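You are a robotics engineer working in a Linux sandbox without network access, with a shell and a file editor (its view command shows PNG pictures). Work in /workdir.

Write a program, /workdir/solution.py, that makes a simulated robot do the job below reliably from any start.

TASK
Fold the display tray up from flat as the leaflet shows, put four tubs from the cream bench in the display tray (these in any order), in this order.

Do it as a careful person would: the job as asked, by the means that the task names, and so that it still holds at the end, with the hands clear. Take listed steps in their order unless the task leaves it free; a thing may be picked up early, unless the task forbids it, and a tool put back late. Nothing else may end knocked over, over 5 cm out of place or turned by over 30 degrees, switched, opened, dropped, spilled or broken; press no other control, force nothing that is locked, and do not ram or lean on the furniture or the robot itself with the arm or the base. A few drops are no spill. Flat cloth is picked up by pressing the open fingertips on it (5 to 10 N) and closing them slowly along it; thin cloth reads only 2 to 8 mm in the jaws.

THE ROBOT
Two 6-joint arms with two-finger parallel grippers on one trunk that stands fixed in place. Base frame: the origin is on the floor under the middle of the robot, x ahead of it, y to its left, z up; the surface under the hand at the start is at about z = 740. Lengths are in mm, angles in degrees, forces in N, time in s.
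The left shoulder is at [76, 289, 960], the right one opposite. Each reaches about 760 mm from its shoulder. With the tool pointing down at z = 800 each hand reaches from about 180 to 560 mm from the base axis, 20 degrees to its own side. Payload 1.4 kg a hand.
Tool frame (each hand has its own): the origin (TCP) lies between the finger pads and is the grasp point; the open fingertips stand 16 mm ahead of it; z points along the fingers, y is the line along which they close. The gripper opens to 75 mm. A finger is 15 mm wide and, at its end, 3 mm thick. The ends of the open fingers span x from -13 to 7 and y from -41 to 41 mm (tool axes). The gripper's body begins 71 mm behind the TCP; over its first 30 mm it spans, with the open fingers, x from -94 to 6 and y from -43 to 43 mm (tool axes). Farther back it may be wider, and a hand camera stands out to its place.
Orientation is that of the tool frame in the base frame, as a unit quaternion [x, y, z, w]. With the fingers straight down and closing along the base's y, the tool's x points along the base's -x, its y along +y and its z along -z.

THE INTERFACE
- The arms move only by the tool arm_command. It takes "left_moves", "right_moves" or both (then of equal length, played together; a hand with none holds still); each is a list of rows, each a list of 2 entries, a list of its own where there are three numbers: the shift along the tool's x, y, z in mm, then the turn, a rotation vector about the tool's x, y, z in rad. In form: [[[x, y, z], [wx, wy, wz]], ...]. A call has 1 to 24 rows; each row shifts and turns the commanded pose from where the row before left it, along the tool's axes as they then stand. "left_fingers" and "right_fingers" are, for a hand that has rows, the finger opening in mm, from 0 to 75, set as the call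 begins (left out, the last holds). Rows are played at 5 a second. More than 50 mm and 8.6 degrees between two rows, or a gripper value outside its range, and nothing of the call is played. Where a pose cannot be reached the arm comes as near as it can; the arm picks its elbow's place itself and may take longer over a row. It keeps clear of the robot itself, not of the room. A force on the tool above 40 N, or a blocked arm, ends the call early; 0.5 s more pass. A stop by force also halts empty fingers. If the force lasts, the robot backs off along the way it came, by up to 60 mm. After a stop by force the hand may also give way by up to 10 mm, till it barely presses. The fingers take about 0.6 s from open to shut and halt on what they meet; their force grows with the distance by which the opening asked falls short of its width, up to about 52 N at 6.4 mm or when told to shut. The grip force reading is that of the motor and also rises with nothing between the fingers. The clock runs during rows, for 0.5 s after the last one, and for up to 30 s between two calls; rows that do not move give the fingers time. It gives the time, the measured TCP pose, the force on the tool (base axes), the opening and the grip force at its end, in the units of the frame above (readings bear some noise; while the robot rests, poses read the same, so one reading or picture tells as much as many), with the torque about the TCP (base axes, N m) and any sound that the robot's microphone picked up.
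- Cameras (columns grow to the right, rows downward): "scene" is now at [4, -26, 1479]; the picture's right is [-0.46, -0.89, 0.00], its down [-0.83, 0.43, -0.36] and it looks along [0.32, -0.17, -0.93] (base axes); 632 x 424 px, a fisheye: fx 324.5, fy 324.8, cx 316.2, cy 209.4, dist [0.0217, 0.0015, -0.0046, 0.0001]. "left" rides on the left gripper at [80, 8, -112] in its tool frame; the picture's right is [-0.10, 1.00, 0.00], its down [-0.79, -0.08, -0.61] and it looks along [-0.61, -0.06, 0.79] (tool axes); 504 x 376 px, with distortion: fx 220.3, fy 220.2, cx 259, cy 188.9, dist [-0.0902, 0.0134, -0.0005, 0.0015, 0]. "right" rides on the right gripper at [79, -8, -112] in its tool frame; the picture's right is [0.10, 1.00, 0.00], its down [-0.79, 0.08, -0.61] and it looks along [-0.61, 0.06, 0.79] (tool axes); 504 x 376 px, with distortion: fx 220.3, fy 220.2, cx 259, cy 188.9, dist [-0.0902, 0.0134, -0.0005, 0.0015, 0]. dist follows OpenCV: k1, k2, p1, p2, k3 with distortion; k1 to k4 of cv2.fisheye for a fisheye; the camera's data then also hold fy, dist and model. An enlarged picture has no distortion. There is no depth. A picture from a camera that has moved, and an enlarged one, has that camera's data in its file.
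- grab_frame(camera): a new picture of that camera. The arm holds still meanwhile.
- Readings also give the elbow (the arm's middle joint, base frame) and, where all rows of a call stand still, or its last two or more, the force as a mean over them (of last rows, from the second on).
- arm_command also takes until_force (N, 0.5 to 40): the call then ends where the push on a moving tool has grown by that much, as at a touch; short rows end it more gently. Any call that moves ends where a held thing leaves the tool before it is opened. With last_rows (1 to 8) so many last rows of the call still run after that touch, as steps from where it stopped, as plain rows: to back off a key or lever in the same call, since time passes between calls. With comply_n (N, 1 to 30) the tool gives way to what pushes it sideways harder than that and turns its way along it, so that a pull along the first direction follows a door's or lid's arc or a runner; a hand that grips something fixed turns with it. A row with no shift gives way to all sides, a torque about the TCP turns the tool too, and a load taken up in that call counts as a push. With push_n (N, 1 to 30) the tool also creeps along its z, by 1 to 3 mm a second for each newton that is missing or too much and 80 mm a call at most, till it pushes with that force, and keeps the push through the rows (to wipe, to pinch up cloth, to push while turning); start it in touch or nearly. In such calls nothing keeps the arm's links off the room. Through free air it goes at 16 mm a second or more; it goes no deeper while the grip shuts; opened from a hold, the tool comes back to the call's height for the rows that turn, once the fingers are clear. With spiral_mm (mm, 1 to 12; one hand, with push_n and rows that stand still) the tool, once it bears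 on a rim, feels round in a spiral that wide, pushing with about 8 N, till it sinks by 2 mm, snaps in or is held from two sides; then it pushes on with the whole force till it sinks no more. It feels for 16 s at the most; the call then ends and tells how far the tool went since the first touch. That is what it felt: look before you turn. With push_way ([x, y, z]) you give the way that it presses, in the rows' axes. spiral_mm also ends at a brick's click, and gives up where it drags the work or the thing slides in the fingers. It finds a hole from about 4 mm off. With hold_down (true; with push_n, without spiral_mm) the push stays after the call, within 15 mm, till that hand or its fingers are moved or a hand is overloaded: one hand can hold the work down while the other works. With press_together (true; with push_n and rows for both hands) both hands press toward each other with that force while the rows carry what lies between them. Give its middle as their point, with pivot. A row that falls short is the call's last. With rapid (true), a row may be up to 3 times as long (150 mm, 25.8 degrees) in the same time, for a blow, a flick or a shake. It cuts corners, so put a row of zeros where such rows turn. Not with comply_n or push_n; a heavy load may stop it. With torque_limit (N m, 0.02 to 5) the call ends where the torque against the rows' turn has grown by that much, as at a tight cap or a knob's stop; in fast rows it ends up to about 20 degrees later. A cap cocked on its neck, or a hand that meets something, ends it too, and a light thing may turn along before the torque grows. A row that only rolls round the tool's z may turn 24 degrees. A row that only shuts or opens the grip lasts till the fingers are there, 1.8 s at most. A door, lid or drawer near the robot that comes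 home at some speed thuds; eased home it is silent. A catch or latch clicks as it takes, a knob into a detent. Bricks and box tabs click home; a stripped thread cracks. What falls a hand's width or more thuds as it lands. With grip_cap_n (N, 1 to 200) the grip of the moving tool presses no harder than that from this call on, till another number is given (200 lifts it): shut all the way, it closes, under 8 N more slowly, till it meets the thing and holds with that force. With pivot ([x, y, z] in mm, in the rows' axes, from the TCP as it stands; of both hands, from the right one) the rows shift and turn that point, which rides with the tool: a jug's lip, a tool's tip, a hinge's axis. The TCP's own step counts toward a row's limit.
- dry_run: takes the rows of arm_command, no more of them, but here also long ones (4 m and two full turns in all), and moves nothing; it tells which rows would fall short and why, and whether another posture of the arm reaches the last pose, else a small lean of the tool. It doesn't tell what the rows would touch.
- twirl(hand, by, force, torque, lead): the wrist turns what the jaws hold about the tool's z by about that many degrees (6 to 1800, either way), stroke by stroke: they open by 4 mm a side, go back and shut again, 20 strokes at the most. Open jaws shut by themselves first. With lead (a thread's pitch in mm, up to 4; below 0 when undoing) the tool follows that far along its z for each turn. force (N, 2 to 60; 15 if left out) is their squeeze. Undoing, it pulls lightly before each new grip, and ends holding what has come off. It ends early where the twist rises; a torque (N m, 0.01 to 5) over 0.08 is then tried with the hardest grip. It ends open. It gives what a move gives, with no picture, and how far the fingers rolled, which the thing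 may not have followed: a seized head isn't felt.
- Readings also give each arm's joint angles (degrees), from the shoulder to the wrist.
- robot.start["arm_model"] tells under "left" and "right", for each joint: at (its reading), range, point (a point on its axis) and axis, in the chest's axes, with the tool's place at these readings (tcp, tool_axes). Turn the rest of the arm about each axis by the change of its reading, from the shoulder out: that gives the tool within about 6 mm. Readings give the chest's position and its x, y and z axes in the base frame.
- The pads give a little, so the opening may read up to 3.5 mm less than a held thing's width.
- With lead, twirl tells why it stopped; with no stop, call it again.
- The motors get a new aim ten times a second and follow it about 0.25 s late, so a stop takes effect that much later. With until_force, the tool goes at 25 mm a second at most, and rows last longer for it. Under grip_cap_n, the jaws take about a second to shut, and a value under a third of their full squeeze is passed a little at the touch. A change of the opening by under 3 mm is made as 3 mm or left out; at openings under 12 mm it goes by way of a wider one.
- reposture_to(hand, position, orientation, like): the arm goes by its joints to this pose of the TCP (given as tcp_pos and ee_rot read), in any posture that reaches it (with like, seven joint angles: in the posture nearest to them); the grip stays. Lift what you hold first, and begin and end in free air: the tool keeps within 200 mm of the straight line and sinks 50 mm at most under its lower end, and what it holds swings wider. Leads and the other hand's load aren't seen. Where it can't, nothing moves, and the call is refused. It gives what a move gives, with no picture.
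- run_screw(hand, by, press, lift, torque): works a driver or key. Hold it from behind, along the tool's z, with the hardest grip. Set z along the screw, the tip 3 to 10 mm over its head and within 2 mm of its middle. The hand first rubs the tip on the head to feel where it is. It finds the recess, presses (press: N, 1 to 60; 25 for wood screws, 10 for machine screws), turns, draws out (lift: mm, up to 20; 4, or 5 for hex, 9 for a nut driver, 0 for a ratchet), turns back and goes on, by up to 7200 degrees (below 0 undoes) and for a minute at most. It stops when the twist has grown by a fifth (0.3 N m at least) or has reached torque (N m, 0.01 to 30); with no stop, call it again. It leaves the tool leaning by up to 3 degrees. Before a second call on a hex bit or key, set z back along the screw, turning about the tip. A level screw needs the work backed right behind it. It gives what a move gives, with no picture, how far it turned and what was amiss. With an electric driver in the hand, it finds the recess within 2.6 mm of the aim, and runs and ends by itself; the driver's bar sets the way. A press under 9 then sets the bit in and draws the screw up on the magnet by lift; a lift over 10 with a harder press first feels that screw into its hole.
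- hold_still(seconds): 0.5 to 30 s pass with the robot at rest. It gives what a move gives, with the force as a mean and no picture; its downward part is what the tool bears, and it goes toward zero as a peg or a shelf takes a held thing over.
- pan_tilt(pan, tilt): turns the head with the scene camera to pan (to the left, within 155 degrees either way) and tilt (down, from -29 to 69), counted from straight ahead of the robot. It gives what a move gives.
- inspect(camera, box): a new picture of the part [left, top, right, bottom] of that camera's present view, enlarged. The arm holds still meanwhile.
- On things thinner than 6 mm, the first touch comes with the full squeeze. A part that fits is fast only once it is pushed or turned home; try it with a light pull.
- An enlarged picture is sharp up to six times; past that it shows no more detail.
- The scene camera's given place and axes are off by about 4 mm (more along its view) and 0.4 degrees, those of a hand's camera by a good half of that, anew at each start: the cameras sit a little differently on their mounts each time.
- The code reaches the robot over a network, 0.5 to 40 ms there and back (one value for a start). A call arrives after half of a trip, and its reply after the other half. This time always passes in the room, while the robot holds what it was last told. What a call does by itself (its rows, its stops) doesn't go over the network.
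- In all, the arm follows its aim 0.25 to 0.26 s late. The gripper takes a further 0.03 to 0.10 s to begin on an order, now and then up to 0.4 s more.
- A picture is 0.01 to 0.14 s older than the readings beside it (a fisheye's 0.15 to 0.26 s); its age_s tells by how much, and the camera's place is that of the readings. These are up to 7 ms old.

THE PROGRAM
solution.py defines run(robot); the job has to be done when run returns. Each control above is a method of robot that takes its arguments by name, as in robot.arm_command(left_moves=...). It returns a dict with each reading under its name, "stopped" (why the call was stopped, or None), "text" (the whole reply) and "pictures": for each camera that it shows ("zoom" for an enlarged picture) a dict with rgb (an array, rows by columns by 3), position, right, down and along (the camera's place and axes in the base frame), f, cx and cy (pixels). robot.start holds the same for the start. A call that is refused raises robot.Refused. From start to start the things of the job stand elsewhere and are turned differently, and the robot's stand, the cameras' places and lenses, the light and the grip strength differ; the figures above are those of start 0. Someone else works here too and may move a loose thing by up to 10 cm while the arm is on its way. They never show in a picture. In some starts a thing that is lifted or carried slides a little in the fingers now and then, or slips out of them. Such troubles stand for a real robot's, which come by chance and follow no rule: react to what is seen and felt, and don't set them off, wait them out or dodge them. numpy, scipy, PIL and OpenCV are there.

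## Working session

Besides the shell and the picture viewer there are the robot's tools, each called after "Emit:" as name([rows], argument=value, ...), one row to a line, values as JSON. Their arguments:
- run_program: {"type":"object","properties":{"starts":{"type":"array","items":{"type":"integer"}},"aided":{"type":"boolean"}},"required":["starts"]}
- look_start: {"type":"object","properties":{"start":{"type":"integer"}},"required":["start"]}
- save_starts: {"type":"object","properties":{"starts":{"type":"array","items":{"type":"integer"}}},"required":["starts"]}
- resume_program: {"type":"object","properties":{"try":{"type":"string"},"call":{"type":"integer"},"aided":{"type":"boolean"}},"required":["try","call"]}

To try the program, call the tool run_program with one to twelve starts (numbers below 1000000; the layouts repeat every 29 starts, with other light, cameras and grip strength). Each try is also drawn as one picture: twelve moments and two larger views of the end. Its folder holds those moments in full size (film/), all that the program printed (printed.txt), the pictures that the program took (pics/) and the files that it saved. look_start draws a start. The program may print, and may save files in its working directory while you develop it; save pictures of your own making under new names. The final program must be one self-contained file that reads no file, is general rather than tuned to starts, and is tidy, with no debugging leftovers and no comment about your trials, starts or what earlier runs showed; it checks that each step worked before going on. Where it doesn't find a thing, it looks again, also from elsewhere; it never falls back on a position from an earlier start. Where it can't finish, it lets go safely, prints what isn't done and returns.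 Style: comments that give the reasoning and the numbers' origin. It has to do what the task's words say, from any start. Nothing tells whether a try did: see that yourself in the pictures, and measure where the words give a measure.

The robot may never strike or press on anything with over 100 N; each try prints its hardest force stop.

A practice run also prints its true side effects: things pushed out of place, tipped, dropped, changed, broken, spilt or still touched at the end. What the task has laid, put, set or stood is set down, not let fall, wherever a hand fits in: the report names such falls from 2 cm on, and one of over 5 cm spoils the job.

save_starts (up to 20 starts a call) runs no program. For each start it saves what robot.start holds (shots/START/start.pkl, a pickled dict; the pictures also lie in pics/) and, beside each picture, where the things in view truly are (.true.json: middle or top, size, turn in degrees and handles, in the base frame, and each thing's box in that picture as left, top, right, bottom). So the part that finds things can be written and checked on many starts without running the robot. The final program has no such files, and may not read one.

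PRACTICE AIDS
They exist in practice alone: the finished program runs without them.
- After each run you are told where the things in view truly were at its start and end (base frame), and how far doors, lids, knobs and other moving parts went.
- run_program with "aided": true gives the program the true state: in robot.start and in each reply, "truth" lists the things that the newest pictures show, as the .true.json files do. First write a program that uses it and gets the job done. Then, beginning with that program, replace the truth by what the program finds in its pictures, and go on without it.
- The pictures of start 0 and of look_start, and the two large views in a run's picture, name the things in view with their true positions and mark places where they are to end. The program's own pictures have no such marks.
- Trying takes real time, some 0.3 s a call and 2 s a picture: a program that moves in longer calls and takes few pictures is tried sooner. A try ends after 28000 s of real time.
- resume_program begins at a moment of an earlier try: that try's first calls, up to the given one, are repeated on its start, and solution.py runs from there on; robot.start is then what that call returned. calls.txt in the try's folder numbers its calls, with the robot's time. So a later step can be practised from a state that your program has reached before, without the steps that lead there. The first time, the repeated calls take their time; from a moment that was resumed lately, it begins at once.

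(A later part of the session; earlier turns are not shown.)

```bash
cd /workdir && sed -n 1,370p fin/c_job.py
```

```text
# ---------------------------------------------------------------- looking

class Lookout:
    """Finds the tray and the tubs, and keeps the belief in step with the pictures."""

    # Head pan and tilt, and where the left hand waits (the right one mirrors it). The first
    # view shows the whole bench past the arms; the others uncover what those hid.
    VIEWS = [((0, 60), (230, 430, 980)), ((25, 55), (90, 540, 1010)), ((-25, 55), (330, 330, 1080))]
    SLOT = 36.0  # a tub this far off both axes has 23 mm to the next and 18 mm to the walls

    def __init__(self, robot, hands, belief):
        self.robot, self.hands, self.belief = robot, hands, belief
        self.gaze = self.scene = self.bench = None
        self.tubs, self.filled, self.free = [], [], []

    def picture(self, camera):
        return self.robot.grab_frame(camera=camera)["pictures"][camera]

    def enlarged(self, camera, pic, point, half):
        """The square, half mm each way, round a point in that camera's present picture."""
        height, width = pic["rgb"].shape[:2]
        size = np.clip(half * pic["f"] / norm(point - pic["position"]), 20, height / 2 - 1)
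        middle = np.clip(project(pic, point), size, [width - size, height - size])
        box = [int(v) for v in (*(middle - size), *(middle + size))]
        return self.robot.inspect(camera=camera, box=box)["pictures"]["zoom"]

    def close_up(self, point, half):
        return self.enlarged("scene", self.scene, point, half)

    def from_hand(self, hand):
        """Pictures lag the readings, so the hand first stands still for a row."""
        self.hands.play({hand: [self.hands.meant[hand]]})
        return self.picture(hand)

    def tray_from(self, hand):
        return self.belief.see_tray(self.from_hand(hand), hand, self.hands.reading(hand))

    def confirm_tray(self, hand):
        """Refines the tray's pose from close by, and notices if it has been moved."""
        self.belief.set_pose(self.belief.centre, self.belief.yaw, 3)
        if not self.tray_from(hand) and not self.belief.see_tray(self.tray_close_up()):
            raise Interrupted("the tray is not where it was")

    def tray_close_up(self):
        return self.close_up(on_bench(self.belief.centre), 235)

    def tubs_from(self, hand, around):
        pic = self.from_hand(hand)
        return find_tubs(self.belief.corrected(pic, hand, self.hands.reading(hand)), around, 130)

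    def angle_of(self, name, hand, lowest, highest):
        """The angle of a wall or an ear, by the head's camera or else the hand's; None if unseen."""
        angles = np.arange(lowest, highest, 1.0)
        middle = panel_bodies(self.belief.tray)[list(PANELS).index(name)].mean(0)
        seen = self.belief.measure_hinge(self.belief.corrected(self.close_up(middle, 110)), name, angles)
        if not seen:
            pic = self.belief.corrected(self.from_hand(hand), hand, self.hands.reading(hand))
            seen = self.belief.measure_hinge(pic, name, angles)
        return self.belief.hinge(*name) if seen else None

    def park(self, place=VIEWS[0][1]):
        self.hands.swing({hand: Aim(np.multiply(place, [1.0, SIDE[hand], 1]), DOWN) for hand in HANDS})

    def survey(self, ends_begun, complete):
        """Looks for the tray and all four tubs, from one view after another till they are seen."""
        self.tubs, self.filled, tray_seen = [], [], False
        for gaze, place in self.VIEWS:
            self.park(place)
            if gaze != self.gaze:
                self.gaze = gaze
                self.robot.pan_tilt(pan=gaze[0], tilt=gaze[1])
                self.robot.hold_still(seconds=0.5)
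            self.scene = self.picture("scene")
            tray_seen = tray_seen or self.locate_tray(ends_begun, complete)
            if tray_seen:
                self.locate_tubs(complete)
                if len(self.tubs) + len(self.filled) >= 4:
                    return
        if not tray_seen:
            raise Unfinished("the tray is nowhere to be seen")

    def locate_tray(self, ends_begun, complete):
        belief = self.belief
        view = TopView(belief.corrected(self.scene))
        for search in (False, True) if self.bench else (True,):
            if search and not belief.search_tray(view):
                return False
            belief.set_pose(belief.centre, belief.yaw, 12 if search else 6)
            for end, inner in ends_begun.items():
                belief.classify_end(view, end, inner)
            if belief.see_tray(self.tray_close_up(), least=0.3 if complete else 0.5):
                self.bench = self.bench or BenchMap(view, view.cover(panel_bodies(belief.tray)))
                return True
        return False

    def locate_tubs(self, complete):
        pic = self.belief.corrected(self.scene)
        turn = rot_z(self.belief.yaw)[:2, :2]
        for tub in find_tubs(pic, (450, 0), 600):
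            inside = np.abs((tub - self.belief.centre) @ turn).max() < WALL_CREASE
            new = all(norm(tub - other) > TUB_RADIUS for other in self.tubs)
            if new and not (inside and complete) and self.bench.to_edge(tub[None])[0] > -20:
                self.tubs.append(tub)
        if complete:
            pic = self.belief.corrected(self.close_up(on_bench(self.belief.centre, 60), 130))
            slots = self.belief.centre + grid((0, 0), self.SLOT, 2 * self.SLOT) @ turn.T
            lids = lid_shows(pic, slots)
            self.filled, self.free = list(slots[lids]), list(slots[~lids])

    def calibrate(self):
        """Each hand looks at the flat blank from four poses that spread its joints widely."""
        hands, belief = self.hands, self.belief
        looks = [((-70, 60, 160), 0, 0, 0), ((-30, 90, 125), -70, -20, 0),
                 ((-100, 60, 115), -50, 0, -25), ((0, 30, 125), 45, -20, -10)]
        for hand in HANDS:
            sign, good, tips_seen = SIDE[hand], 0, False
            for shift, yaw, sideways, forward in looks:
                p = on_bench(belief.centre) + np.multiply(shift, [1, sign, 1])
                R = rot_x(sideways * sign) @ rot_y(forward) @ rot_z(yaw * sign) @ DOWN
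                easy = np.array([360, 200 * sign, p[2]])  # the middle of the hand's reach
                aims = (Aim(p + (easy - p) * u, R) for u in np.linspace(0, 1, 21))
                aim = next((aim for aim in aims if hands.reaches(hand, [aim], 4)), None)
                if aim is None:
                    continue
                hands.swing({hand: aim}, fingers={hand: 75})
                pic, reading = self.from_hand(hand), hands.reading(hand)
                if not tips_seen:
                    tips = self.enlarged(hand, pic, reading[0] + reading[1] @ [6, 0, TIP], 54)
                    tips_seen = belief.see_fingertips(tips, hand, reading, hands.opening(hand))
                good += belief.see_tray(pic, hand, reading)
            if good < 3:
                raise Interrupted(f"the {hand} hand did not see the blank where it was")
            hands.swing({hand: Aim(np.array([340, 260 * sign, BENCH + 200]), DOWN)})


# ---------------------------------------------------------------- moving the tubs

class Porter:
    """Carries a tub from one place to another, upright and just clear of what is in between."""

    GRIP = 66.0    # the fingertips are then 30 mm down the tub and still above the tray's walls
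    HOVER = 135.0  # the open fingertips clear the lids by 39 mm

    def __init__(self, hands, lookout, belief):
        self.hands, self.lookout, self.belief = hands, lookout, belief

    def grasp_at(self, hand, place, lean, others):
        """The cost and orientation of the best grasp here that has this lean, or None."""
        out = place - self.hands.arms[hand].turret
        options = []
        for turn in range(-60, 61, 10):
            R = rot_z(heading(out) + turn) @ rot_y(-lean) @ DOWN
            # Corners of the open fingers at the height of the lids.
            corners = [place + (R @ [x, y, 0])[:2] for x in (6, -25) for y in (-42, 42)]
            gap = min([norm(corners - other).min() - TUB_RADIUS for other in others] + [25])
            options.append((0.1 * abs(turn) + 3 * (25 - gap), R))
        for cost, R in sorted(options, key=lambda option: option[0]):
            # 10 mm either way allow for what the close look may still correct.
            aims = [Aim(on_bench(place + unit(out) * shift, height), R) for shift, height
                    in ((10, self.HOVER), (10, self.GRIP), (-10, self.GRIP))]
            if self.hands.reaches(hand, aims):
                return cost, R
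        return None

    def route(self, tub, goal, R, R1, others, offset):
        """Aims along the straight way, with the tub's foot 15 mm over what lies beneath it."""
        shares = np.linspace(0, 1, int(norm(goal - tub) / 25) + 2)
        places = tub + np.outer(shares, goal - tub)
        heights = np.full(len(places), 15.0)
        tray = np.vstack(panel_bodies(self.belief.tray))
        walls = tray[tray[:, 2] > BENCH + 8, :2]
        if len(walls):
            heights[norm(places[:, None] - walls).min(1) < 45] = WALL + CARD + 15
            heights[norm(places - self.belief.centre) < WALL_CREASE] = WALL + CARD + 15
        for other in others:
            # Over the tray only the tub passes the lids; on the bench the fingers do as well.
            heights[norm(places - other) < np.where(heights > WALL, 62, 84)] = TUB_HEIGHT + CARD + 15
        heights = maximum_filter1d(heights, 3)
        turns = [rot_z(heading((R1 @ R.T)[:, 0]) * u) for u in shares]
        return [Aim(on_bench(place, height) + turn @ offset, turn @ R)
                for place, height, turn in zip(places, heights, turns)]

    def plan(self, hand, tub, goal, others):
        """The most upright grasp that reaches all the way. Past 40 degrees the camera meets tubs."""
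        plans = []
        for lean in range(0, 41, 5):
            start = self.grasp_at(hand, tub, lean, others)
            end = start and self.grasp_at(hand, goal, lean, others)
            if end and self.hands.reaches(hand, self.route(tub, goal, start[1], end[1], others,
                                                           UP * self.GRIP)[::2]):
                plans.append((lean + start[0] + end[0], start[1], end[1]))
                if start[0] + end[0] < 10:
                    break
        return min(plans, key=lambda plan: plan[0])[1:] if plans else None

    def carry(self, tub, goals, floor):
        """Takes the tub to the first of the goals that one of the hands can serve."""
        others = [other for other in self.lookout.tubs + self.lookout.filled if other is not tub]
        by_distance = sorted(HANDS, key=lambda hand: norm(tub - self.hands.arms[hand].turret))
        hand, goal = next(((hand, goal) for hand in by_distance for goal in goals
                           if self.plan(hand, tub, goal, others)), (None, None))
        if hand is None:
            raise Interrupted("no hand can carry that tub")
        tub, R, R1 = self.approach(hand, tub, goal, others)
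        offset = self.pick(hand, tub, R)
        route = self.route(tub, goal, R, R1, others, offset)
        try:
            self.hands.move({hand: route}, step=30)
            self.put_down(hand, on_bench(goal, floor) + R1 @ R.T @ offset, R1)
        except Interrupted:
            if self.holds_tub(hand):
                self.take_back(hand, on_bench(tub) + offset, R)
            raise

    def approach(self, hand, tub, goal, others):
        """Hovers over the tub and looks, and follows it if it has been moved meanwhile."""
        for _ in range(4):
            plan = self.plan(hand, tub, goal, others)
            if plan is None:
                break
            self.hands.swing({hand: Aim(on_bench(tub, self.HOVER), plan[0])}, fingers={hand: 75})
            seen = [place for place in self.lookout.tubs_from(hand, tub)
                    if all(norm(place - other) > TUB_RADIUS for other in others)]
            if not seen:
                break
            expected, tub = tub, min(seen, key=lambda place: norm(place - tub))
            if norm(tub - expected) < 10:
                return (tub, *plan)
        raise Interrupted("the tub is not where it was")

    def holds_tub(self, hand):
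        return abs(self.hands.opening(hand) - (2 * TUB_RADIUS - 2)) < 6  # the pads give by 2 mm

    def pick(self, hand, tub, R):
        """Returns where the TCP is from the middle of the tub's foot."""
        hands = self.hands
        hands.move({hand: [Aim(on_bench(tub, height), R) for height in (110, self.GRIP)]}, step=15)
        hands.grip(hand, 0, force=20, rows=3)
        if not self.holds_tub(hand):
            raise Interrupted("the fingers missed the tub")
        offset = hands.pose(hand)[0] - on_bench(tub)
        return offset - R[:, 1] * (offset @ R[:, 1])  # the fingers have centred it between them

    def put_down(self, hand, p, R):
        """Lets go only with the tub pressed lightly on what it is to stand on."""
        hands = self.hands
        hands.move({hand: Aim(p + UP * 12, R)}, step=15)
        hands.move({hand: Aim(p, R, -4 * UP, (0, 0, 0))}, step=6)
        if not self.holds_tub(hand):
            raise Interrupted("the tub has slipped out")
        hands.grip(hand, 60, rows=2)
        hands.move({hand: Aim(on_bench(p[:2], self.HOVER), R)}, step=20)

    def take_back(self, hand, p, R):
        """Returns a tub, over everything else, to the place that it came from."""
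        here, turned = self.hands.pose(hand)
        high = self.GRIP + TUB_HEIGHT + 15
        self.hands.move({hand: Aim(on_bench(here[:2], high), turned)}, step=20)
        self.hands.swing({hand: Aim(on_bench(p[:2], high), R)})
        self.put_down(hand, p, R)


# ---------------------------------------------------------------- working the card

class Folder:
    """Slides, turns and folds the tray. Places are (U, V, Z) in the frame of a Side."""

    def __init__(self, hands, lookout, belief):
        self.hands, self.lookout, self.belief = hands, lookout, belief
        self.folded = set()
        self.clicks = Counter()
        self.ends_begun = {}  # for each, the angle to which its inner wall would spring back

    def drag(self, site, turn):
        """Slides the flat blank with both hands pressing on it; it pivots under a single one."""
        hands, centre, press = self.hands, self.belief.centre, 12
        if abs(turn) > 2:
            # The fingertips roll and bend by 19 mm before the blank follows, and then it does
            # by four fifths. It also drifts toward the robot as it turns.
            lever = np.interp(abs(wrap(self.belief.yaw + turn / 2, 180)), (15, 50), (110, 170))
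            turn = np.clip(1.25 * turn + np.degrees(19 / lever) * np.sign(turn), -48, 48)
        shift = site + [0.25 * abs(turn), 0] - centre

        def spot(hand, arm, share):
            return on_bench(centre + shift * share) + rot_z(turn * share) @ arm * SIDE[hand]

        def aim(hand, arm, share, height, force=None):
            # A hand that leans forward reaches farther: a degree for each 5 mm past 420.
            far = max(norm(spot(hand, arm, u)[:2] - hands.arms[hand].turret) for u in (0, 1))
            R = rot_x(-5 * SIDE[hand]) @ rot_y(-max(0, far - 420) / 5) @ DOWN
            return Aim(spot(hand, arm, share) + UP * height - R[:, 2] * TIP, R, force)

        def usable(arm):
            spots = np.array([spot(hand, arm, u)[:2] for hand in HANDS for u in (0, 1)])
            return self.lookout.bench.to_edge(spots).min() > 20 and all(
                hands.reaches(hand, [aim(hand, arm, u, height) for u in (0, 1) for height in (0, 90)])
                for hand in HANDS)

        # Spots 20 mm inside the outline; the pair that lies most nearly left and right is best.
        rim = [(168, 0), (168, 30), (166, 60), (140, 102), (110, 106), (65, 110), (30, 110), (0, 110)]
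        arms = [rot_z(self.belief.yaw) @ [x * sx, y * sy, 0] for x, y in rim
                for sx in (-1, 1) for sy in (-1, 1)]
        arms.sort(key=lambda arm: abs(wrap(heading(arm) + turn / 2 - 90, 360)))
        arm = next(filter(usable, arms[:10]), None)
        if arm is None:
            raise Interrupted("the hands cannot both press on the blank")
        hands.swing({hand: aim(hand, arm, 0, 90) for hand in HANDS}, fingers=dict.fromkeys(HANDS, 0))
        hands.move({hand: aim(hand, arm, 0, 12) for hand in HANDS})
        hands.move({hand: aim(hand, arm, 0, 4, -press * UP) for hand in HANDS}, step=6)

        def tip(hand):
            p, R = hands.pose(hand)
            return p + R[:, 2] * TIP

        def force(hand, share):
            # The card slides on the bench with a friction coefficient of about 0.55.
            return press * (0.55 * unit(spot(hand, arm, share + 0.01) - spot(hand, arm, share)) - UP)

        level = {hand: tip(hand)[2] - BENCH for hand in HANDS}
        shares = np.linspace(0, 1, int(max(abs(turn) / 4, norm(shift) / 10, 3)) + 1)
        hands.move({hand: [aim(hand, arm, u, level[hand], force(hand, u)) for u in shares]
                    for hand in HANDS}, step=38)
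        self.belief.set_pose(site, self.belief.yaw + 0.7 * turn, 12)
        # Easing off where the hands have got to, not where they were sent, leaves the blank put.
        hands.move({hand: [Aim(hands.pose(hand)[0] + UP * rise, aim(hand, arm, 1, 0).R) for rise in (0, 10)]
                    for hand in HANDS}, step=12)
        hands.move({hand: aim(hand, arm, 1, 90) for hand in HANDS})

    def swivel(self, site, turn):
        """Takes an upright long wall between the fingers and slides the tray to a new pose."""
        hands, belief = self.hands, self.belief

        def path(p, R, turn, count):
            centre = on_bench(belief.centre)
            return [Aim(centre + (on_bench(site) - centre) * u + rot_z(turn * u) @ (p - centre),
                        rot_z(turn * u) @ R) for u in np.linspace(0, 1, count)]

        def grasp(side, lean, back, along):
            return side.aim((WALL_CREASE + 5, along, 25), lean, back)

        def drawn_back(aim, distance):
            return Aim(aim.p - aim.R[:, 2] * distance, aim.R)

        def feasible(choice):
            hand, side, turn, *tilt = choice
            aims = path(*grasp(side, *tilt)[:2], turn, 7)
            return hands.reaches(hand, aims + [drawn_back(aims[0], 75), drawn_back(aims[-1], 55)], 4)

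        # A quarter turn may go either way. Tilting the hand along the wall adds to its reach.
        turns = [turn, turn - 180 * np.sign(turn)] if abs(turn) > 60 else [turn]
        tilts = [(10, 20, -40), (8, 25, -45), (5, 30, -48), (2, 35, -50), (0, 42, -50)]
        choices = [(hand, Side(belief, (0, sy, 0), SIDE[hand] * flip), way, *tilt)
                   for flip in (1, -1) for tilt in tilts for hand in HANDS for way in turns
                   for sy in (-1, 1) if ("wall", sy) in self.folded]
        choice = next(filter(feasible, choices), None)
        if choice is None:
            raise Interrupted("no hand can turn the tray from there")
        hand, side, turn, *tilt = choice
        hands.swing({hand: drawn_back(grasp(side, *tilt), 110)}, fingers={hand: 44})
        self.lookout.confirm_tray(hand)
        hands.move({hand: [drawn_back(grasp(side, *tilt), 30), grasp(side, *tilt)]}, step=15)
        hands.grip(hand, 0, force=20)
        if not 1 < hands.opening(hand) < 6:
            raise Interrupted("the fingers missed the wall")
        p, R = hands.pose(hand)
        aims = path(p + UP * 1.5, R, turn, int(max(abs(turn) / 4.5, norm(site - belief.centre) / 10)) + 3)
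        try:
            hands.move({hand: aims})
```

```bash
cd /workdir && sed -n 370,770p fin/c_job.py
```

```text
            hands.move({hand: aims})
        finally:
            p1, R1 = hands.pose(hand)
            belief.set_pose((p1 + R1 @ R.T @ (on_bench(belief.centre) - p))[:2],
                            belief.yaw + heading((R1 @ R.T)[:, 0]), 6)
        hands.grip(hand, 44)
        hands.move({hand: drawn_back(Aim(aims[-1].p, R1), 55)}, step=15)

    # The other hand pins the base with its shut fingertips, leaning 25 degrees away so that
    # the wrists stay apart.

    @staticmethod
    def pinning(side, press=21, outward=0):
        return side.aim((-10, 0, CARD + 1), -25, force=(outward, 0, -press))

    def pin(self, hand, side):
        hands, holder = self.hands, OTHER[hand]
        hands.swing({holder: side.aim((-10, 0, 95), -25)}, fingers={holder: 0})
        self.lookout.confirm_tray(holder)
        hands.move({holder: side.aim((-10, 0, 12), -25)})
        hands.move({holder: [self.pinning(side, 2), self.pinning(side)]}, step=6)
        if side.place_of(hands.pose(holder))[2] > 12:
            raise Interrupted("the holding hand did not get down to the base")
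        hands.swing({hand: side.aim((150, 0, 110), 5)}, fingers={hand: 60})
        self.lookout.confirm_tray(hand)

    def unpin(self, hand, side):
        self.hands.move({OTHER[hand]: side.aim((-10, 0, 8), -25)}, step=8)
        self.hands.move({OTHER[hand]: side.aim((-20, 0, 100), -25)})

    def lift_edge(self, hand, side, name, crease, length, press, pull):
        """Nothing gets under flat card: a fingertip presses on its edge and lifts it by friction.

        The panel springs back to a third or so of that, which leaves a gap for the next stroke."""
        hands, edge = self.hands, crease + length

        def finger(place, force=None):
            return side.aim(place, 5, force=force, offset=30)

        for attempt in range(4):
            if length * np.sin(np.radians(self.belief.hinge(*name))) > 9:
                return
            if attempt == 3:
                raise Interrupted("the edge of the card does not come up")
            hands.move({hand: [finger((edge + 5, 0, 70)), finger((edge + 5, 0, 12))]}, fingers={hand: 60})
            hands.move({hand: finger((edge + 3, 0, 1), (0, 0, -5))}, step=5)
            level = side.place_of(hands.pose(hand), 30)[2]
            hands.move({hand: finger((edge - 1.5, 0, level), (-max(press, 10), 0, -7)),
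                        OTHER[hand]: self.pinning(side, outward=press / 2)}, step=5)
            # The finger bends unseen by 0.6 mm per N, so the arc is laid from where it reads.
            touch = np.clip(side.place_of(hands.pose(hand), 30)[0], edge - 11, edge + 2)
            pivot = np.array([touch - length, 0, level])
            # Briskly, since the tip creeps across the 3 mm edge as long as it is loaded.
            hands.move({hand: [finger(pivot + length * toward(a),
                                      min(a / 12, 1) * pull * toward(a + 90) - press * toward(a))
                               for a in np.linspace(0, 56, 9)]}, step=16)
            hands.move({hand: finger(pivot + (length + 18) * toward(46)),
                        OTHER[hand]: self.pinning(side)}, step=12)
            hands.move({hand: side.aim((edge, 0, length + 30), 15)})
            self.belief.set_hinge(name, 15, spread=12)
            if not self.lookout.tray_from(hand):
                self.belief.see_tray(self.lookout.tray_close_up())

    def fold_side(self, hand):
        side = Side.facing(self.belief, hand)
        wall = ("wall", side.outward[1])
        ears = {way: ("ear", side.outward[1], way * side.along[0]) for way in (1, -1)}
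        self.pin(hand, side)
        for _ in range(3):
            if wall not in self.folded:
                self.lift_edge(hand, side, wall, WALL_CREASE, WALL, press=13, pull=6)
                self.over_fold(hand, side)
                for ear in ears.values():
                    self.belief.set_hinge(ear, -37, spread=8)
                self.check(wall, hand, expected=84, least=76)
        if wall not in self.folded:
            raise Interrupted("the long wall does not stay up")
        for way, ear in 3 * list(ears.items()):
            if ear not in self.folded:
                self.fold_ear(hand, side, way)
                self.stand_wall(hand, side)
                self.check(ear, hand, expected=85, least=72)
        self.unpin(hand, side)

    def check(self, name, hand, expected, least):
        self.belief.set_hinge(name, expected)
        angle = self.lookout.angle_of(name, hand, 30, 112)
        if angle is not None and angle > least:
            self.folded.add(name)

    def over_fold(self, hand, side):
        """A crease rests at 0.6 times (its peak less 15 degrees): 161 leave the wall upright."""
        hands, pivot, peak = self.hands, np.array([WALL_CREASE, 0, CARD / 2]), 161

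        def at(angle, force):
            # The slanting fingers first scoop up the edge; from 80 degrees their tips push the face.
            scoop = WALL * toward(angle) - 15 * toward(60) + 6 * toward(-30)
            push = 37 * toward(angle) + 4 * toward(angle - 90)
            share = np.clip((angle - 55) / 25, 0, 1)
            return side.aim(pivot + scoop + (push - scoop) * share, 30, force=force * toward(angle + 90))

        hands.grip(hand, 0)
        hands.move({hand: [side.aim((145, 0, 75), 30), side.aim((138, 0, 10), 30)]})
        # The crease takes 5.5 N here. From 144 degrees the ears meet the end flaps and have to
        # bend back, which takes up to 22 N.
        hands.move({hand: [at(25, 0), *(at(a, 5.5) for a in range(30, 141, 10)), at(148, 12), at(157, 22)]},
                   step=8)
        angle = 157
        for _ in range(4):
            u, _, z = side.place_of(hands.pose(hand)) - pivot
            missing = peak - np.degrees(np.arctan2(z, u)) % 360
            if missing < 1.2:
                break
            angle += min(0.7 * missing, 4)
            hands.move({hand: at(angle, 22 + 1.1 * (angle - 157))}, step=4)
        hands.move({hand: [*(at(a, 0) for a in range(150, 79, -10)), side.aim((125, 0, 90), 30)]}, step=12)

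    def fold_ear(self, hand, side, way):
        """Sweeps the far (1) or near (-1) ear from bent back to 150 degrees; it rests near 85."""
        def at(angle, height=15, force=0):
            def by_angle(*values):
                return np.interp(angle, (0, 90, 150), values)

            c, _, s = toward(angle)
            radius, crease = by_angle(52, 54, 47), by_angle(90, 85, 78)
            # The fingers meet the ear's top edge, 33 mm above their tips, and so ahead of them.
            # Leaning back gives reach for the far ear, and for the near one it stands the
            # fingers' slanting side upright, which would else ride up over the ear.
            if way > 0:
                back = 20 + max(self.belief.centre[0] - 440, 0) / 2.5
                lead = 3 + 33 * np.tan(np.radians(back + side.stretch))
            else:
                back = np.interp(angle, (20, 70), (0, 20)) - side.stretch
                lead = np.interp(angle, (20, 70), (28, 13))
            lead *= np.interp(angle, (-80, -10), (0, 1))
            return side.aim((crease - radius * s, way * (EAR_CREASE + radius * c + lead), height),
                            by_angle(20, 12, 8), back, force * np.array([-c, -way * s, 0]))

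        self.hands.move({hand: [at(-80, 90), at(-80)]}, fingers={hand: 0})
        self.hands.move({hand: [at(angle, force=1.5) for angle in range(-70, 151, 10)]}, step=12)
        self.hands.move({hand: [at(130), at(120, 50), at(120, 95)]}, step=15)

    def stand_wall(self, hand, side):
        """Folding an ear drags its wall outward; a push to just past upright undoes that."""
        self.hands.move({hand: [side.aim((125, 0, 95), 25), side.aim((115, 0, 30), 25)]})
        self.hands.move({hand: side.aim((86, 0, 30), 25, force=(-4, 0, 0))}, step=8)
        self.hands.move({hand: [side.aim((112, 0, 32), 25), side.aim((135, 0, 100), 25)]}, step=20)
        self.belief.set_hinge(("wall", side.outward[1]), 84, spread=2)

    def fold_end(self, hand):
        side = Side.facing(self.belief, hand)
        end = side.outward[0]
        self.ends_begun.setdefault(end, 20)
        self.pin(hand, side)
        heard = self.hands.clicks
        try:
            if self.belief.hinge("outer", end) < 80:
                if self.belief.hinge("top", end) < 25:
                    self.lift_edge(hand, side, ("outer", end), END_CREASE, FLAP, press=6, pull=2.5)
                    self.raise_end(hand, side)
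                    self.roll_over(hand, side, 90)
                else:
                    self.roll_over(hand, side, self.raise_hooked_end(hand, side))
                self.tuck(hand, side)
            self.press_home(hand, side)
        finally:
            self.clicks[end] += self.hands.clicks - heard
        self.unpin(hand, side)

    def raise_end(self, hand, side):
        """Scoops up the whole end flap, as a long wall, till it stands against the ears."""
        pivot = np.array([END_CREASE, 0, CARD / 2])

        def at(angle, force):
            scoop = FLAP * toward(angle) - 12 * toward(65) + 6 * toward(-25)
            push = 84 * toward(angle) + 4 * toward(angle - 90)
            share = np.clip((angle - 55) / 25, 0, 1)
            return side.aim(pivot + scoop + (push - scoop) * share, 25, force=force * toward(angle + 90))

        self.hands.grip(hand, 0)
        self.hands.move({hand: [side.aim((212, 0, 100), 25), side.aim((208, 0, 20), 25)]})
        self.hands.move({hand: [side.aim((202, 0, 6.5), 25), at(10, 0)]}, step=8)
        self.hands.move({hand: [at(angle, 2.5) for angle in np.linspace(15, 90, 12)]}, step=12)

    @staticmethod
    def inner_finger(side, place, slope, force, opening=44):
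        """The inner of the open fingers, leaning clear of a wall that has this slope."""
        return side.aim(place, np.interp(slope, (90, 180), (25, 0)), force=force, offset=-opening / 2)

    def raise_hooked_end(self, hand, side):
        """Brings up an end that has sprung back half rolled, by a push on its inner wall.

        The lowest crease has the longest lever and yields first. Returns the inner wall's slope."""
        outer, top, inner = (self.belief.hinge(part, side.outward[0]) for part in ("outer", "top", "inner"))

        def at(angle, gap, force):
            slope = angle + top + inner
            place = ([END_CREASE, 0, CARD / 2] + WALL * toward(angle) + 7 * toward(angle + top)
                     + 26 * toward(slope) + gap * toward(slope - 90))
            return self.inner_finger(side, place, slope, force * toward((angle + slope) / 2 + 90))

        self.hands.move({hand: [at(outer, 35, 0), at(outer, 10, 0)]}, step=15, fingers={hand: 44})
        self.hands.move({hand: [at(angle, 1, 6) for angle in np.linspace(outer, 88, 6)]}, step=6)
        return 88 + top + inner

    def roll_over(self, hand, side, slope):
        """The inner finger rolls the flap over the ears and sweeps the inner wall down.

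        The fingers grip the card so well that a pinch at a wide angle would lock and pull
        the top strip open. So they close only as fast as the inner wall comes round."""
        fold = np.array([86, 0, WALL + CARD])
        arc = [self.inner_finger(side, fold + 32 * toward(a) + 4 * toward(a - 90), a, 7 * toward(a + 90))
               for a in (125, 135, 145, 160, 175) if a > slope]
        self.hands.move({hand: [*arc, self.inner_finger(side, (57, 0, 35), 180, (0, 0, -6))]},
                        step=6, fingers={hand: 44})
        # The holder eases off, lest the two hands work against each other through the tray.
        for opening, place, force in ((34, (62, 0, 25), (3, 0, -3)), (26, (68, 0, 18), (4, 0, -3))):
            self.insist({hand: self.inner_finger(side, place, 180, force, opening),
                         OTHER[hand]: self.pinning(side, 12)}, step=6, fingers={hand: opening})

    def insist(self, aims, **options):
        """Card that brushes both fingers counts as held, and its leaving them ends the call."""
        for _ in range(3):
            with suppress(Slipped):
                return self.hands.move(aims, **options)
        raise Interrupted("the end wall keeps slipping from the fingers")

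    def tuck(self, hand, side):
        """Pinches the two walls together, then strokes down so that the tabs enter their slots."""
        hands = self.hands
        self.insist({hand: [side.aim((84.5, 0, 17), 0)] * 7}, fingers={hand: 0}, grip_cap_n=30)
        if not 6 < hands.opening(hand) < 18:  # outer wall, ear and inner wall make 10 mm
            raise Interrupted("the end wall did not close over the ears")
        self.ends_begun[side.outward[0]] = 58
        u, _, z = side.place_of(hands.pose(hand))
        hands.grip(hand, 0, force=11, rows=3)
        for force in (10, 22):
            hands.move({hand: [side.aim((u, 0, z - 3), 0, force=(0, 0, -force))] * 2}, step=5)
        hands.move({hand: side.aim(side.place_of(hands.pose(hand)), 0)}, step=5)
        hands.grip(hand, 60)
        hands.move({hand: side.aim((84, 0, 80), 0)}, step=15)

    def press_home(self, hand, side):
        """12 N on the fold seat the tabs; with much more the fingertips slide off it."""
        hands = self.hands
        hands.move({hand: side.aim((83, 0, 80), 0)})
        hands.grip(hand, 0)
        hands.move({hand: side.aim((83, 0, 60), 0)}, step=15)
        hands.move({hand: [side.aim((83, 0, WALL + 4), 0, force=(0, 0, -f)) for f in (2, 6, 12, 12)]}, step=4)
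        hands.move({hand: [side.aim((83, 0, 62), 0), side.aim((100, 0, 110), 5)]}, step=15)


# ---------------------------------------------------------------- the job

class Job:
    """Chooses each next step from what was last seen."""

    # Tries allowed for each kind of step: two or three times as many as it needs.
    TRIES = {"calibrate": 3, "stand_aside": 12, "drag": 10, "fold_side": 6, "swivel": 5,
             "fold_end": 8, "stand_in_tray": 12}

    def __init__(self, robot):
        chest = np.array(robot.start["chest position"], float)
        arms = {hand: Arm(robot.start["arm_model"][hand], chest) for hand in HANDS}
        self.belief = belief = Belief(arms)
        self.hands = hands = Hands(robot, arms, belief)
        self.lookout = lookout = Lookout(robot, hands, belief)
        self.porter, self.folder = Porter(hands, lookout, belief), Folder(hands, lookout, belief)
        self.site, self.tries = None, Counter()

    def work(self):
        while True:
            self.lookout.survey(self.folder.ends_begun, self.tray_complete())
            step, *details = self.next_step()
            if step is None:
                return
            self.tries[step.__name__] += 1
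            if self.tries[step.__name__] > self.TRIES[step.__name__]:
                raise Unfinished(f"{step.__name__} did not succeed")
            try:
                step(*details)
            except Interrupted as reason:
                print(f"{step.__name__} was interrupted: {reason}")
                self.back_off()

    def end_locked(self, end):
        """Both tabs were heard to click home, and the end is seen to have stayed shut."""
        return self.folder.clicks[end] >= 2 and self.belief.hinge("outer", end) > 80

    def tray_complete(self):
        return self.end_locked(-1) and self.end_locked(1)

    def side_folded(self, sy):
        return {("wall", sy), ("ear", sy, -1), ("ear", sy, 1)} <= self.folder.folded

    def next_step(self):
        belief, lookout, folder = self.belief, self.lookout, self.folder
        if self.site is None:
            return (self.calibrate,)
        if self.tray_complete():
            if len(lookout.filled) == 4:
                return (None,)
            return (self.stand_in_tray,)
        for tub in lookout.tubs:
            if self.room_at(tub[None])[0] < 0:
                return self.stand_aside, tub
        # The long walls face left and right at a yaw of 0, and the ends at 90 degrees.
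        sides_done = self.side_folded(-1) and self.side_folded(1)
        turn = wrap((90 if sides_done else 0) - belief.yaw, 180)
        slack = 1.7 if folder.folded else 1  # once begun, the tray is not shifted for a trifle
        if norm(belief.centre - self.site) > 18 * slack or abs(turn) > 7 * slack:
            return folder.swivel if folder.folded else folder.drag, self.site, turn
        for hand in HANDS:
            sx, sy, _ = Side.facing(belief, hand).outward
            if not sides_done and not self.side_folded(sy):
                return folder.fold_side, hand
            if sides_done and not self.end_locked(sx):
                return folder.fold_end, hand

    def calibrate(self):
        for hand in HANDS:
            self.hands.settle(hand)
        self.lookout.calibrate()
        self.site = self.choose_site()

    def choose_site(self):
        """Within the patch where both hands reach all their poses, the place with most room."""
        bench = self.lookout.bench
        places = grid((430, 0), 40, 5)
        # The base (88 mm) and the fingers at the flaps' ends (205 mm) need the bench under them.
        room = np.min([bench.to_edge(places) - 88, bench.to_leaflet(places) - 205,
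                       *(bench.to_edge(places + [0, y]) - 10 for y in (-205, 205))], axis=0)
        return places[np.argmax(np.minimum(room, 35) - 0.3 * norm(places - (430, 0)))]

    def room_at(self, places):
        """How far tubs would be from what the turning blank and the folding hands sweep.

        The blank reaches 205 mm from its middle and a hand at its ends 270; to these come a
        tub's radius and some 40 mm for the scatter of the slides."""
        beside = (np.abs(places - self.site) - [150, 335]).max(1)
        return np.minimum(distance_to_segment(places, self.belief.centre, self.site) - 275, beside)

    def stand_aside(self, tub):
        bench, places = self.lookout.bench, grid((400, 0), 520, 10)
        good = (self.room_at(places) > 15) & (bench.to_edge(places) > 45) & (bench.to_leaflet(places) > 70)
        for other in self.lookout.tubs:
            good &= (norm(places - other) > 100) | (other is tub)
        places = places[good]
        # Near by, and where a hand reaches it upright: 280 to 430 mm from its turret.
        reach = np.min([norm(places - arm.turret) for arm in self.hands.arms.values()], axis=0)
        cost = norm(places - tub) + 2 * np.maximum(np.abs(reach - 355) - 75, 0)
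        self.porter.carry(tub, places[np.argsort(cost)[:60:6]], floor=0)

    def stand_in_tray(self):
        """The nearest tub goes first, and the far slots are filled before the near ones."""
        lookout = self.lookout
        if not lookout.tubs:
            raise Interrupted("no other tub is seen standing on the bench")
        tub = min(lookout.tubs, key=lambda place: norm(place - self.belief.centre))
        self.porter.carry(tub, sorted(lookout.free, key=lambda slot: norm(slot - tub) - 1.5 * slot[0]), CARD)

    def back_off(self):
        """Lets go of whatever the fingers pinch and draws both hands up out of the work."""
        hands = self.hands
        for hand in sorted(HANDS, key=lambda hand: -hands.opening(hand)):
            for _ in range(3):
                try:
                    if 1 < hands.opening(hand) < 58:
                        hands.grip(hand, 60, rows=2)
                    p, R = hands.pose(hand)
                    if p[2] < BENCH + 130:
                        p = p - 20 * R[:, 2]
                        hands.move({hand: [Aim(p, R), Aim(on_bench(p[:2], 135), R)]}, step=15)
                    break
                except Interrupted:
                    continue
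            hands.settle(hand)

    def report(self):
        """What is still to do."""
        left = [f"long wall {i} and its ears" for i, sy in ((1, -1), (2, 1)) if not self.side_folded(sy)]
        left += [f"end wall {i}" for i, end in ((1, -1), (2, 1)) if not self.end_locked(end)]
        return ", ".join(left + [f"{4 - len(self.lookout.filled)} of the tubs"])


def run(robot):
    job = Job(robot)
    try:
        job.work()
        print("Done: the tray is folded and locked, and the four tubs stand in it.")
    except (Unfinished, Interrupted, robot.Refused) as reason:
        job.back_off()
        print(f"Stopped, because {reason}. Not done: {job.report()}.")
```

```bash
cd /workdir && cut -c1-170 runs/048_start10/log.txt | head -90; ls runs/048_start10
```

```text
   see scene True q 0.97 m 1 [430.3  -4.7] -89.9 [87 87 76 86 89 82  0  0  0 47 55 19] | T (429,-10,741|89) lfe=81 rfe=83 riw=21 row=48 rwt=52
   found [ 396.2 -359.8] [366.4 357.9] [467.7 355.2] [ 506.8 -444.8] filled 0 | T  (471,349,780) (391,-367,780) (369,353,780) (500,-453,780)
STEP 272 t 409 real 3 fold_end right site [430.   0.]
 273   413 pin         l [ 8.2 -0.8 96.3] L [25  0] e [-1.8 -0.9  1.4] F [ 2 -7  1] w 0.0 38.8
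   see left True q 0.70 m 0 [430.1  -5.1] -89.8 [87 87 76 86 88 82  0  0  0 47 55 19] | T (429,-10,741|89) bw=85 fw=85 lbe=85 lfe=81 rbe=83 rfe=83 riw=21 row=48 rwt=52
 276   415 pin         l [10.3 -2.5 12.6] L [25 -1] e [ 0.2 -2.2  0.6] F [0 1 2] w 0.0 38.5
 277   418 pin         l [12.6 -5.2 -0.8] L [25 -1] e [-23.8   0.2  24.7] F [ 0  1 25] w 0.0 39.0
 278   420 pin         r [148.9  -0.2 110.1] L [5 0] e [-1.  -0.1  0.1] F [ 1 -4  0] w 60.1 0.0
   see right True q 0.65 m 0 [429.9  -4.2] 90.0 [87 87 75 86 88 82  0  0  0 47 54 19] | T (429,-10,741|89) bw=85 fw=85 lbe=85 lfe=81 rbe=83 rfe=83 riw=21 row=48 rwt=52
 281   423 raise_hooked_end r [136.3  -1.1  65.1] L [16  0] e [ 0.2 -1.   0.3] F [ 1 -4  2] w 44.3 0.1
   SNAP 0 raise_hooked_end (429,-10,741|89) bw=85 fw=85 lbe=85 lfe=81 rbe=83 rfe=83 riw=21 row=48 rwt=52
 283   426 raise_hooked_end r [72.   2.  61.4] L [8 0] e [3.  0.5 1. ] F [ 3 -4  2] w 44.3 0.1
   SNAP 1 raise_hooked_end (429,-10,741|89) bw=84 fw=83 lbe=85 lfe=81 rbe=85 rfe=85 riw=24 row=62 rwt=70
 285   428 roll_over   r [96.8  1.5 31. ] L [-5  1] e [14.2 -0.2  1.7] F [ 8 -3  5] w 44.6 2.5
   SNAP 2 roll_over (429,-10,741|89) bw=88 fw=89 lbe=85 lfe=81 rbe=80 rfe=79 riw=31 row=17 rwt=96
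 287   429 roll_over   r [105.3   0.8  23.3] L [-6  1] e [14.4  0.5  1.8] F [3 0 5] w 34.0 2.2
 287   429 roll_over   l [ 9.7 -2.   3.6] L [25 -1] e [-14.8   0.8  16.9] F [-2  3 10] w 0.0 38.8
   SNAP 3 roll_over (429,-10,741|89) bw=86 fw=86 lbe=85 lfe=81 rbe=82 rfe=82 riw=32 row=7 rwt=104
 289   430 roll_over   r [108.1   0.5  19.8] L [-7  1] e [12.2  0.6  5.4] F [ 0  3 12] w 26.6 3.4
 289   430 roll_over   l [ 9.8 -1.9  3.6] L [25 -1] e [-14.7   0.9  16.9] F [-2  4 10] w 0.0 38.9
   SNAP 4 roll_over (429,-10,741|89) bw=87 fw=85 lbe=85 lfe=81 rbe=80 rfe=81 riw=32 rwt=106
 291   432 tuck        r [111.6   0.4  22.6] L [-7  1] e [25.2  0.2  6.3] F [3 7 8] w 19.3 25.8
   SNAP 5 tuck (429,-10,742|89) bw=87 fw=85 lbe=85 lfe=81 rbe=73 rfe=81 riw=18 row=-2 rwt=112
PRINT fold_end was interrupted: the end wall did not close over the ears
 293   434 back_off    r [94.1  0.5 20.7] L [-2  0] e [9.  0.4 3.9] F [2 4 4] w 59.9 0.6
 294   436 back_off    r [ 96.3   2.9 117.9] L [-3  1] e [ 2.7  2.2 -1.3] F [ 0  1 -2] w 59.8 0.1
reposture right [-1.9 -0.8 -0.3] None
 296   439 back_off    l [ 16.9   0.7 121. ] L [25  0] e [-1.9  2.1  0.5] F [-1  1 -1] w 0.0 38.4
reposture left [-2.9  1.6 -2.4] None
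   see scene True q 0.85 m 4 [429.7  -2.1] 89.7 [87 87 75 86 88 82  0  0  0 42 59 20] | T (428,-7,741|89) lfe=81 rfe=81 riw=21 row=24 rwt=62
   found [ 396.5 -359.8] [366.4 357.8] [467.6 355.1] [ 507.1 -444.7] filled 0 | T  (471,349,780) (391,-367,780) (369,353,780) (500,-453,780)
STEP 300 t 443 real 57 fold_end right site [430.   0.]
 301   447 pin         l [12.4 -2.4 95.9] L [25  0] e [ 2.4 -2.4  0.8] F [ 2 -6  0] w 0.0 39.0
   see left True q 0.65 m 2 [429.4  -2.5] 89.8 [87 87 75 86 88 82  0  0  0 42 58 13] | T (428,-7,741|89) bw=86 fw=85 lbe=85 lfe=81 rbe=77 rfe=81 riw=21 row=24
 304   449 pin         l [11.4 -4.1 10.5] L [25 -1] e [ 1.3 -3.9 -1.5] F [0 0 1] w 0.0 39.1
 305   451 pin         l [13.2 -4.9 -1.1] L [24 -1] e [-23.2   0.4  24.2] F [ 1  1 26] w 0.0 38.5
 306   454 pin         r [149.1   2.8 109.6] L [5 0] e [-0.8  2.9 -0.5] F [ 1 -5  0] w 59.8 0.0
   see right True q 0.61 m 14 [431.5 -10.6] 89.7 [87 87 75 86 88 82  0  0  0 42 59 12] | T (428,-7,741|89) bw=86 fw=85 lbe=85 lfe=81 rbe=77 rfe=81 riw=21 row=24 rwt=62
 309   457 raise_hooked_end r [141.6   1.6  62.1] L [18  0] e [-0.9  1.6  0.9] F [ 0 -4  1] w 43.7 0.0
   SNAP 6 raise_hooked_end (428,-7,741|89) bw=86 fw=85 lbe=85 lfe=81 rbe=77 rfe=81 riw=21 row=24 rwt=62
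 311   460 raise_hooked_end r [70.5  0.4 60.4] L [8 0] e [ 1.6 -0.9 -0.3] F [ 3 -4  2] w 43.7 0.1
   SNAP 7 raise_hooked_end (428,-7,741|89) bw=83 fw=85 lbe=85 lfe=81 rbe=78 rfe=81 riw=26 row=32 rwt=83
 313   462 roll_over   r [87.8 -1.4 31.6] L [-2  0] e [ 5.8 -2.8  2.1] F [2 0 4] w 43.7 0.5
   SNAP 8 roll_over (428,-7,741|89) bw=83 fw=85 lbe=85 lfe=81 rbe=78 rfe=81 riw=30 row=4 rwt=98
 315   464 roll_over   r [95.3 -1.6 23.1] L [-4  0] e [ 5.1 -1.6  1.4] F [ 2 -3  5] w 33.8 0.9
 315   464 roll_over   l [18.  -5.4  2.2] L [24 -1] e [-7.2 -2.2 15.7] F [ 8 -1 18] w 0.0 38.7
   SNAP 9 roll_over (428,-7,741|89) bw=83 fw=85 lbe=85 lfe=81 rbe=82 rfe=81 riw=32 rwt=106
 317   465 roll_over   r [98.3 -1.7 20.1] L [-4  0] e [ 3.2 -1.3  5.5] F [-2  3 15] w 26.6 4.4
 317   465 roll_over   l [18.  -5.2  2.1] L [24 -1] e [-7.2 -2.1 15.6] F [ 7 -1 17] w 0.0 38.8
   SNAP 10 roll_over (428,-7,741|89) bw=84 fw=86 lbe=85 lfe=81 rbe=83 rfe=83 riw=33 rwt=112
 319   467 tuck        r [95.8 -1.8 21.6] L [-2  0] e [10.5 -1.8  4.9] F [-1  5  8] w 25.6 28.0
   SNAP 11 tuck (428,-7,741|89) bw=83 fw=85 lbe=85 lfe=81 rbe=83 rfe=83 riw=24 rwt=119
PRINT fold_end was interrupted: the end wall did not close over the ears
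 321   468 back_off    r [89.1 -1.8 20.9] L [-1  0] e [ 4.3 -1.8  4. ] F [1 2 4] w 59.8 0.4
 322   470 back_off    r [ 91.3  -0.4 117.8] L [-1  1] e [ 2.4  1.3 -1.3] F [ 0  1 -2] w 59.6 0.1
reposture right [-0.9 -0.2  0.5] None
 324   473 back_off    l [ 24.7  -3.9 120. ] L [24 -1] e [-1.2  1.  -0.3] F [ 0  1 -2] w 0.0 39.4
reposture left [-0.9 -0.5  1.1] None
   see scene True q 0.70 m 4 [429.6  -1.3] 89.8 [87 86 77 86 88 83  0  0  0 90 90 90] | T (428,-7,741|89) lfe=81 rfe=81 riw=21 row=17 rwt=66
   found [ 396.3 -359.5] [366.2 358.2] [467.5 355.4] [ 506.9 -444.4] filled 0 | T  (471,349,780) (391,-367,780) (369,353,780) (500,-453,780)
STEP 328 t 478 real 109 fold_end right site [430.   0.]
 329   482 pin         l [10.  -1.3 95.7] L [25  0] e [-0.1 -1.3  0.7] F [ 2 -6  0] w 0.0 39.1
   see left True q 0.58 m 2 [430.6  -1.6] 90.0 [87 86 77 86 88 83  0  0  0 91 90 90] | T (428,-7,741|89) bw=83 fw=85 lbe=85 lfe=81 rbe=82 rfe=81 riw=21 row=17
 332   484 pin         l [10.6 -5.2 11.2] L [25 -1] e [ 0.6 -4.9 -0.8] F [ 0 -1  2] w 0.0 39.0
 333   486 pin         l [12.8 -7.2 -0.8] L [25 -1] e [-23.5  -1.6  24.5] F [ 0  2 26] w 0.0 38.7
 334   489 pin         r [150.4  -1.9 109.5] L [5 0] e [ 0.4 -1.8 -0.6] F [ 1 -6  0] w 59.6 0.1
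   see right True q 0.47 m 11 [431.1 -10.7] 89.5 [87 86 77 86 88 83  0  0  0 91 90 90] | T (428,-7,741|89) bw=83 fw=85 lbe=85 lfe=81 rbe=82 rfe=81 riw=21 row=17 rwt=66
 337   491 press_home  r [82.3 -0.3 79.5] L [0 0] e [-0.7 -0.3 -0.5] F [ 2 -5  0] w 59.6 0.0
   SNAP 12 press_home (428,-7,741|89) bw=83 fw=85 lbe=85 lfe=81 rbe=82 rfe=81 riw=21 row=17 rwt=66
 339   492 press_home  r [83.8 -2.1 78.2] L [0 0] e [ 0.6 -2.  -1.6] F [ 1 -1  0] w 0.0 36.7
   SNAP 13 press_home (428,-7,741|89) bw=83 fw=85 lbe=85 lfe=81 rbe=82 rfe=81 riw=21 row=17 rwt=66
 341   493 press_home  r [83.9 -1.3 58.4] L [0 0] e [ 0.7 -1.2 -1.5] F [-1  2  1] w 0.0 36.4
   SNAP 14 press_home (428,-7,741|89) bw=83 fw=85 lbe=85 lfe=81 rbe=82 rfe=81 riw=21 row=17 rwt=66
 343   495 press_home  r [83.9  2.7 41. ] L [-1  1] e [-0.8 -0.4 -0.9] F [ 1 -4  0] w 0.0 36.4
   SNAP 15 press_home (428,-7,741|89) bw=83 fw=85 lbe=85 lfe=81 rbe=81 rfe=81 riw=21 row=17 rwt=66
 345   496 press_home  r [100.1  -1.8 108.6] L [5 0] e [-0.  -1.6 -1.3] F [-2  0 -2] w 0.0 36.3
   SNAP 16 press_home (428,-7,741|89) bw=83 fw=85 lbe=85 lfe=81 rbe=81 rfe=81 riw=21 row=17 rwt=66
 347   498 unpin       l [ 9.1  1.6 11.8] L [25  0] e [-0.9  1.6  3.8] F [ 3 -5  2] w 0.0 38.8
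 348   500 unpin       l [20.3  3.8 98.4] L [25  1] e [ 0.3  3.6 -1.6] F [-1  0 -2] w 0.0 39.3
   see scene True q 0.84 m 12 [430.  -2.] 89.8 [87 86 77 86 88 83  0  0  0 37 62 20] | T (429,-8,741|89) lfe=81 rfe=81 riw=21 row=17 rwt=66
   found [366.  358.6] [467.2 355.8] [ 396.3 -359. ] [ 507.1 -443.9] filled 0 | T  (471,349,780) (391,-367,780) (369,353,780) (500,-453,780)
STEP 351 t 504 real 148 fold_end right site [430.   0.]
 352   507 pin         l [12.  -2.8 93.9] L [25  0] e [ 2.  -2.7 -1.2] F [ 3 -5  0] w 0.0 38.5
   see left True q 0.65 m 2 [429.3  -2.6] 89.9 [87 86 77 86 88 83  0  0  0 37 62 17] | T (429,-8,741|89) bw=83 fw=85 lbe=85 lfe=81 rbe=81 rfe=81 riw=21 row=17
 355   509 pin         l [11.4 -4.  12.7] L [25 -1] e [ 1.4 -3.7  0.7] F [0 0 2] w 0.0 38.5
 356   512 pin         l [14.  -5.3 -1.2] L [24 -1] e [-22.5   0.   24.1] F [ 2 -1 26] w 0.0 38.8
 357   514 pin         r [149.1   1.4 110. ] L [5 0] e [-0.8  1.4 -0.1] F [ 2 -5  1] w 59.6 0.1
   see right True q 0.60 m 8 [431.3 -10.1] 89.6 [87 86 77 86 88 83  0  0  0 36 63 16] | T (428,-8,741|89) bw=83 fw=85 lbe=85 lfe=81 rbe=81 rfe=81 riw=21 row=17 rwt=66
 360   517 raise_hooked_end r [144.7   0.   57.1] L [18  0] e [ 0.1  0.1 -0.8] F [ 1 -5  1] w 44.5 0.1
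   SNAP 17 raise_hooked_end (428,-8,741|89) bw=83 fw=85 lbe=85 lfe=81 rbe=81 rfe=81 riw=21 row=17 rwt=66
272.state
300.state
328.state
351.state
379.state
402.state
425.state
453.state
476.state
calls.txt
film
film.png
log.txt
mont0.png
mont1.png
mont2.png
pics
printed.txt
solution.py
```

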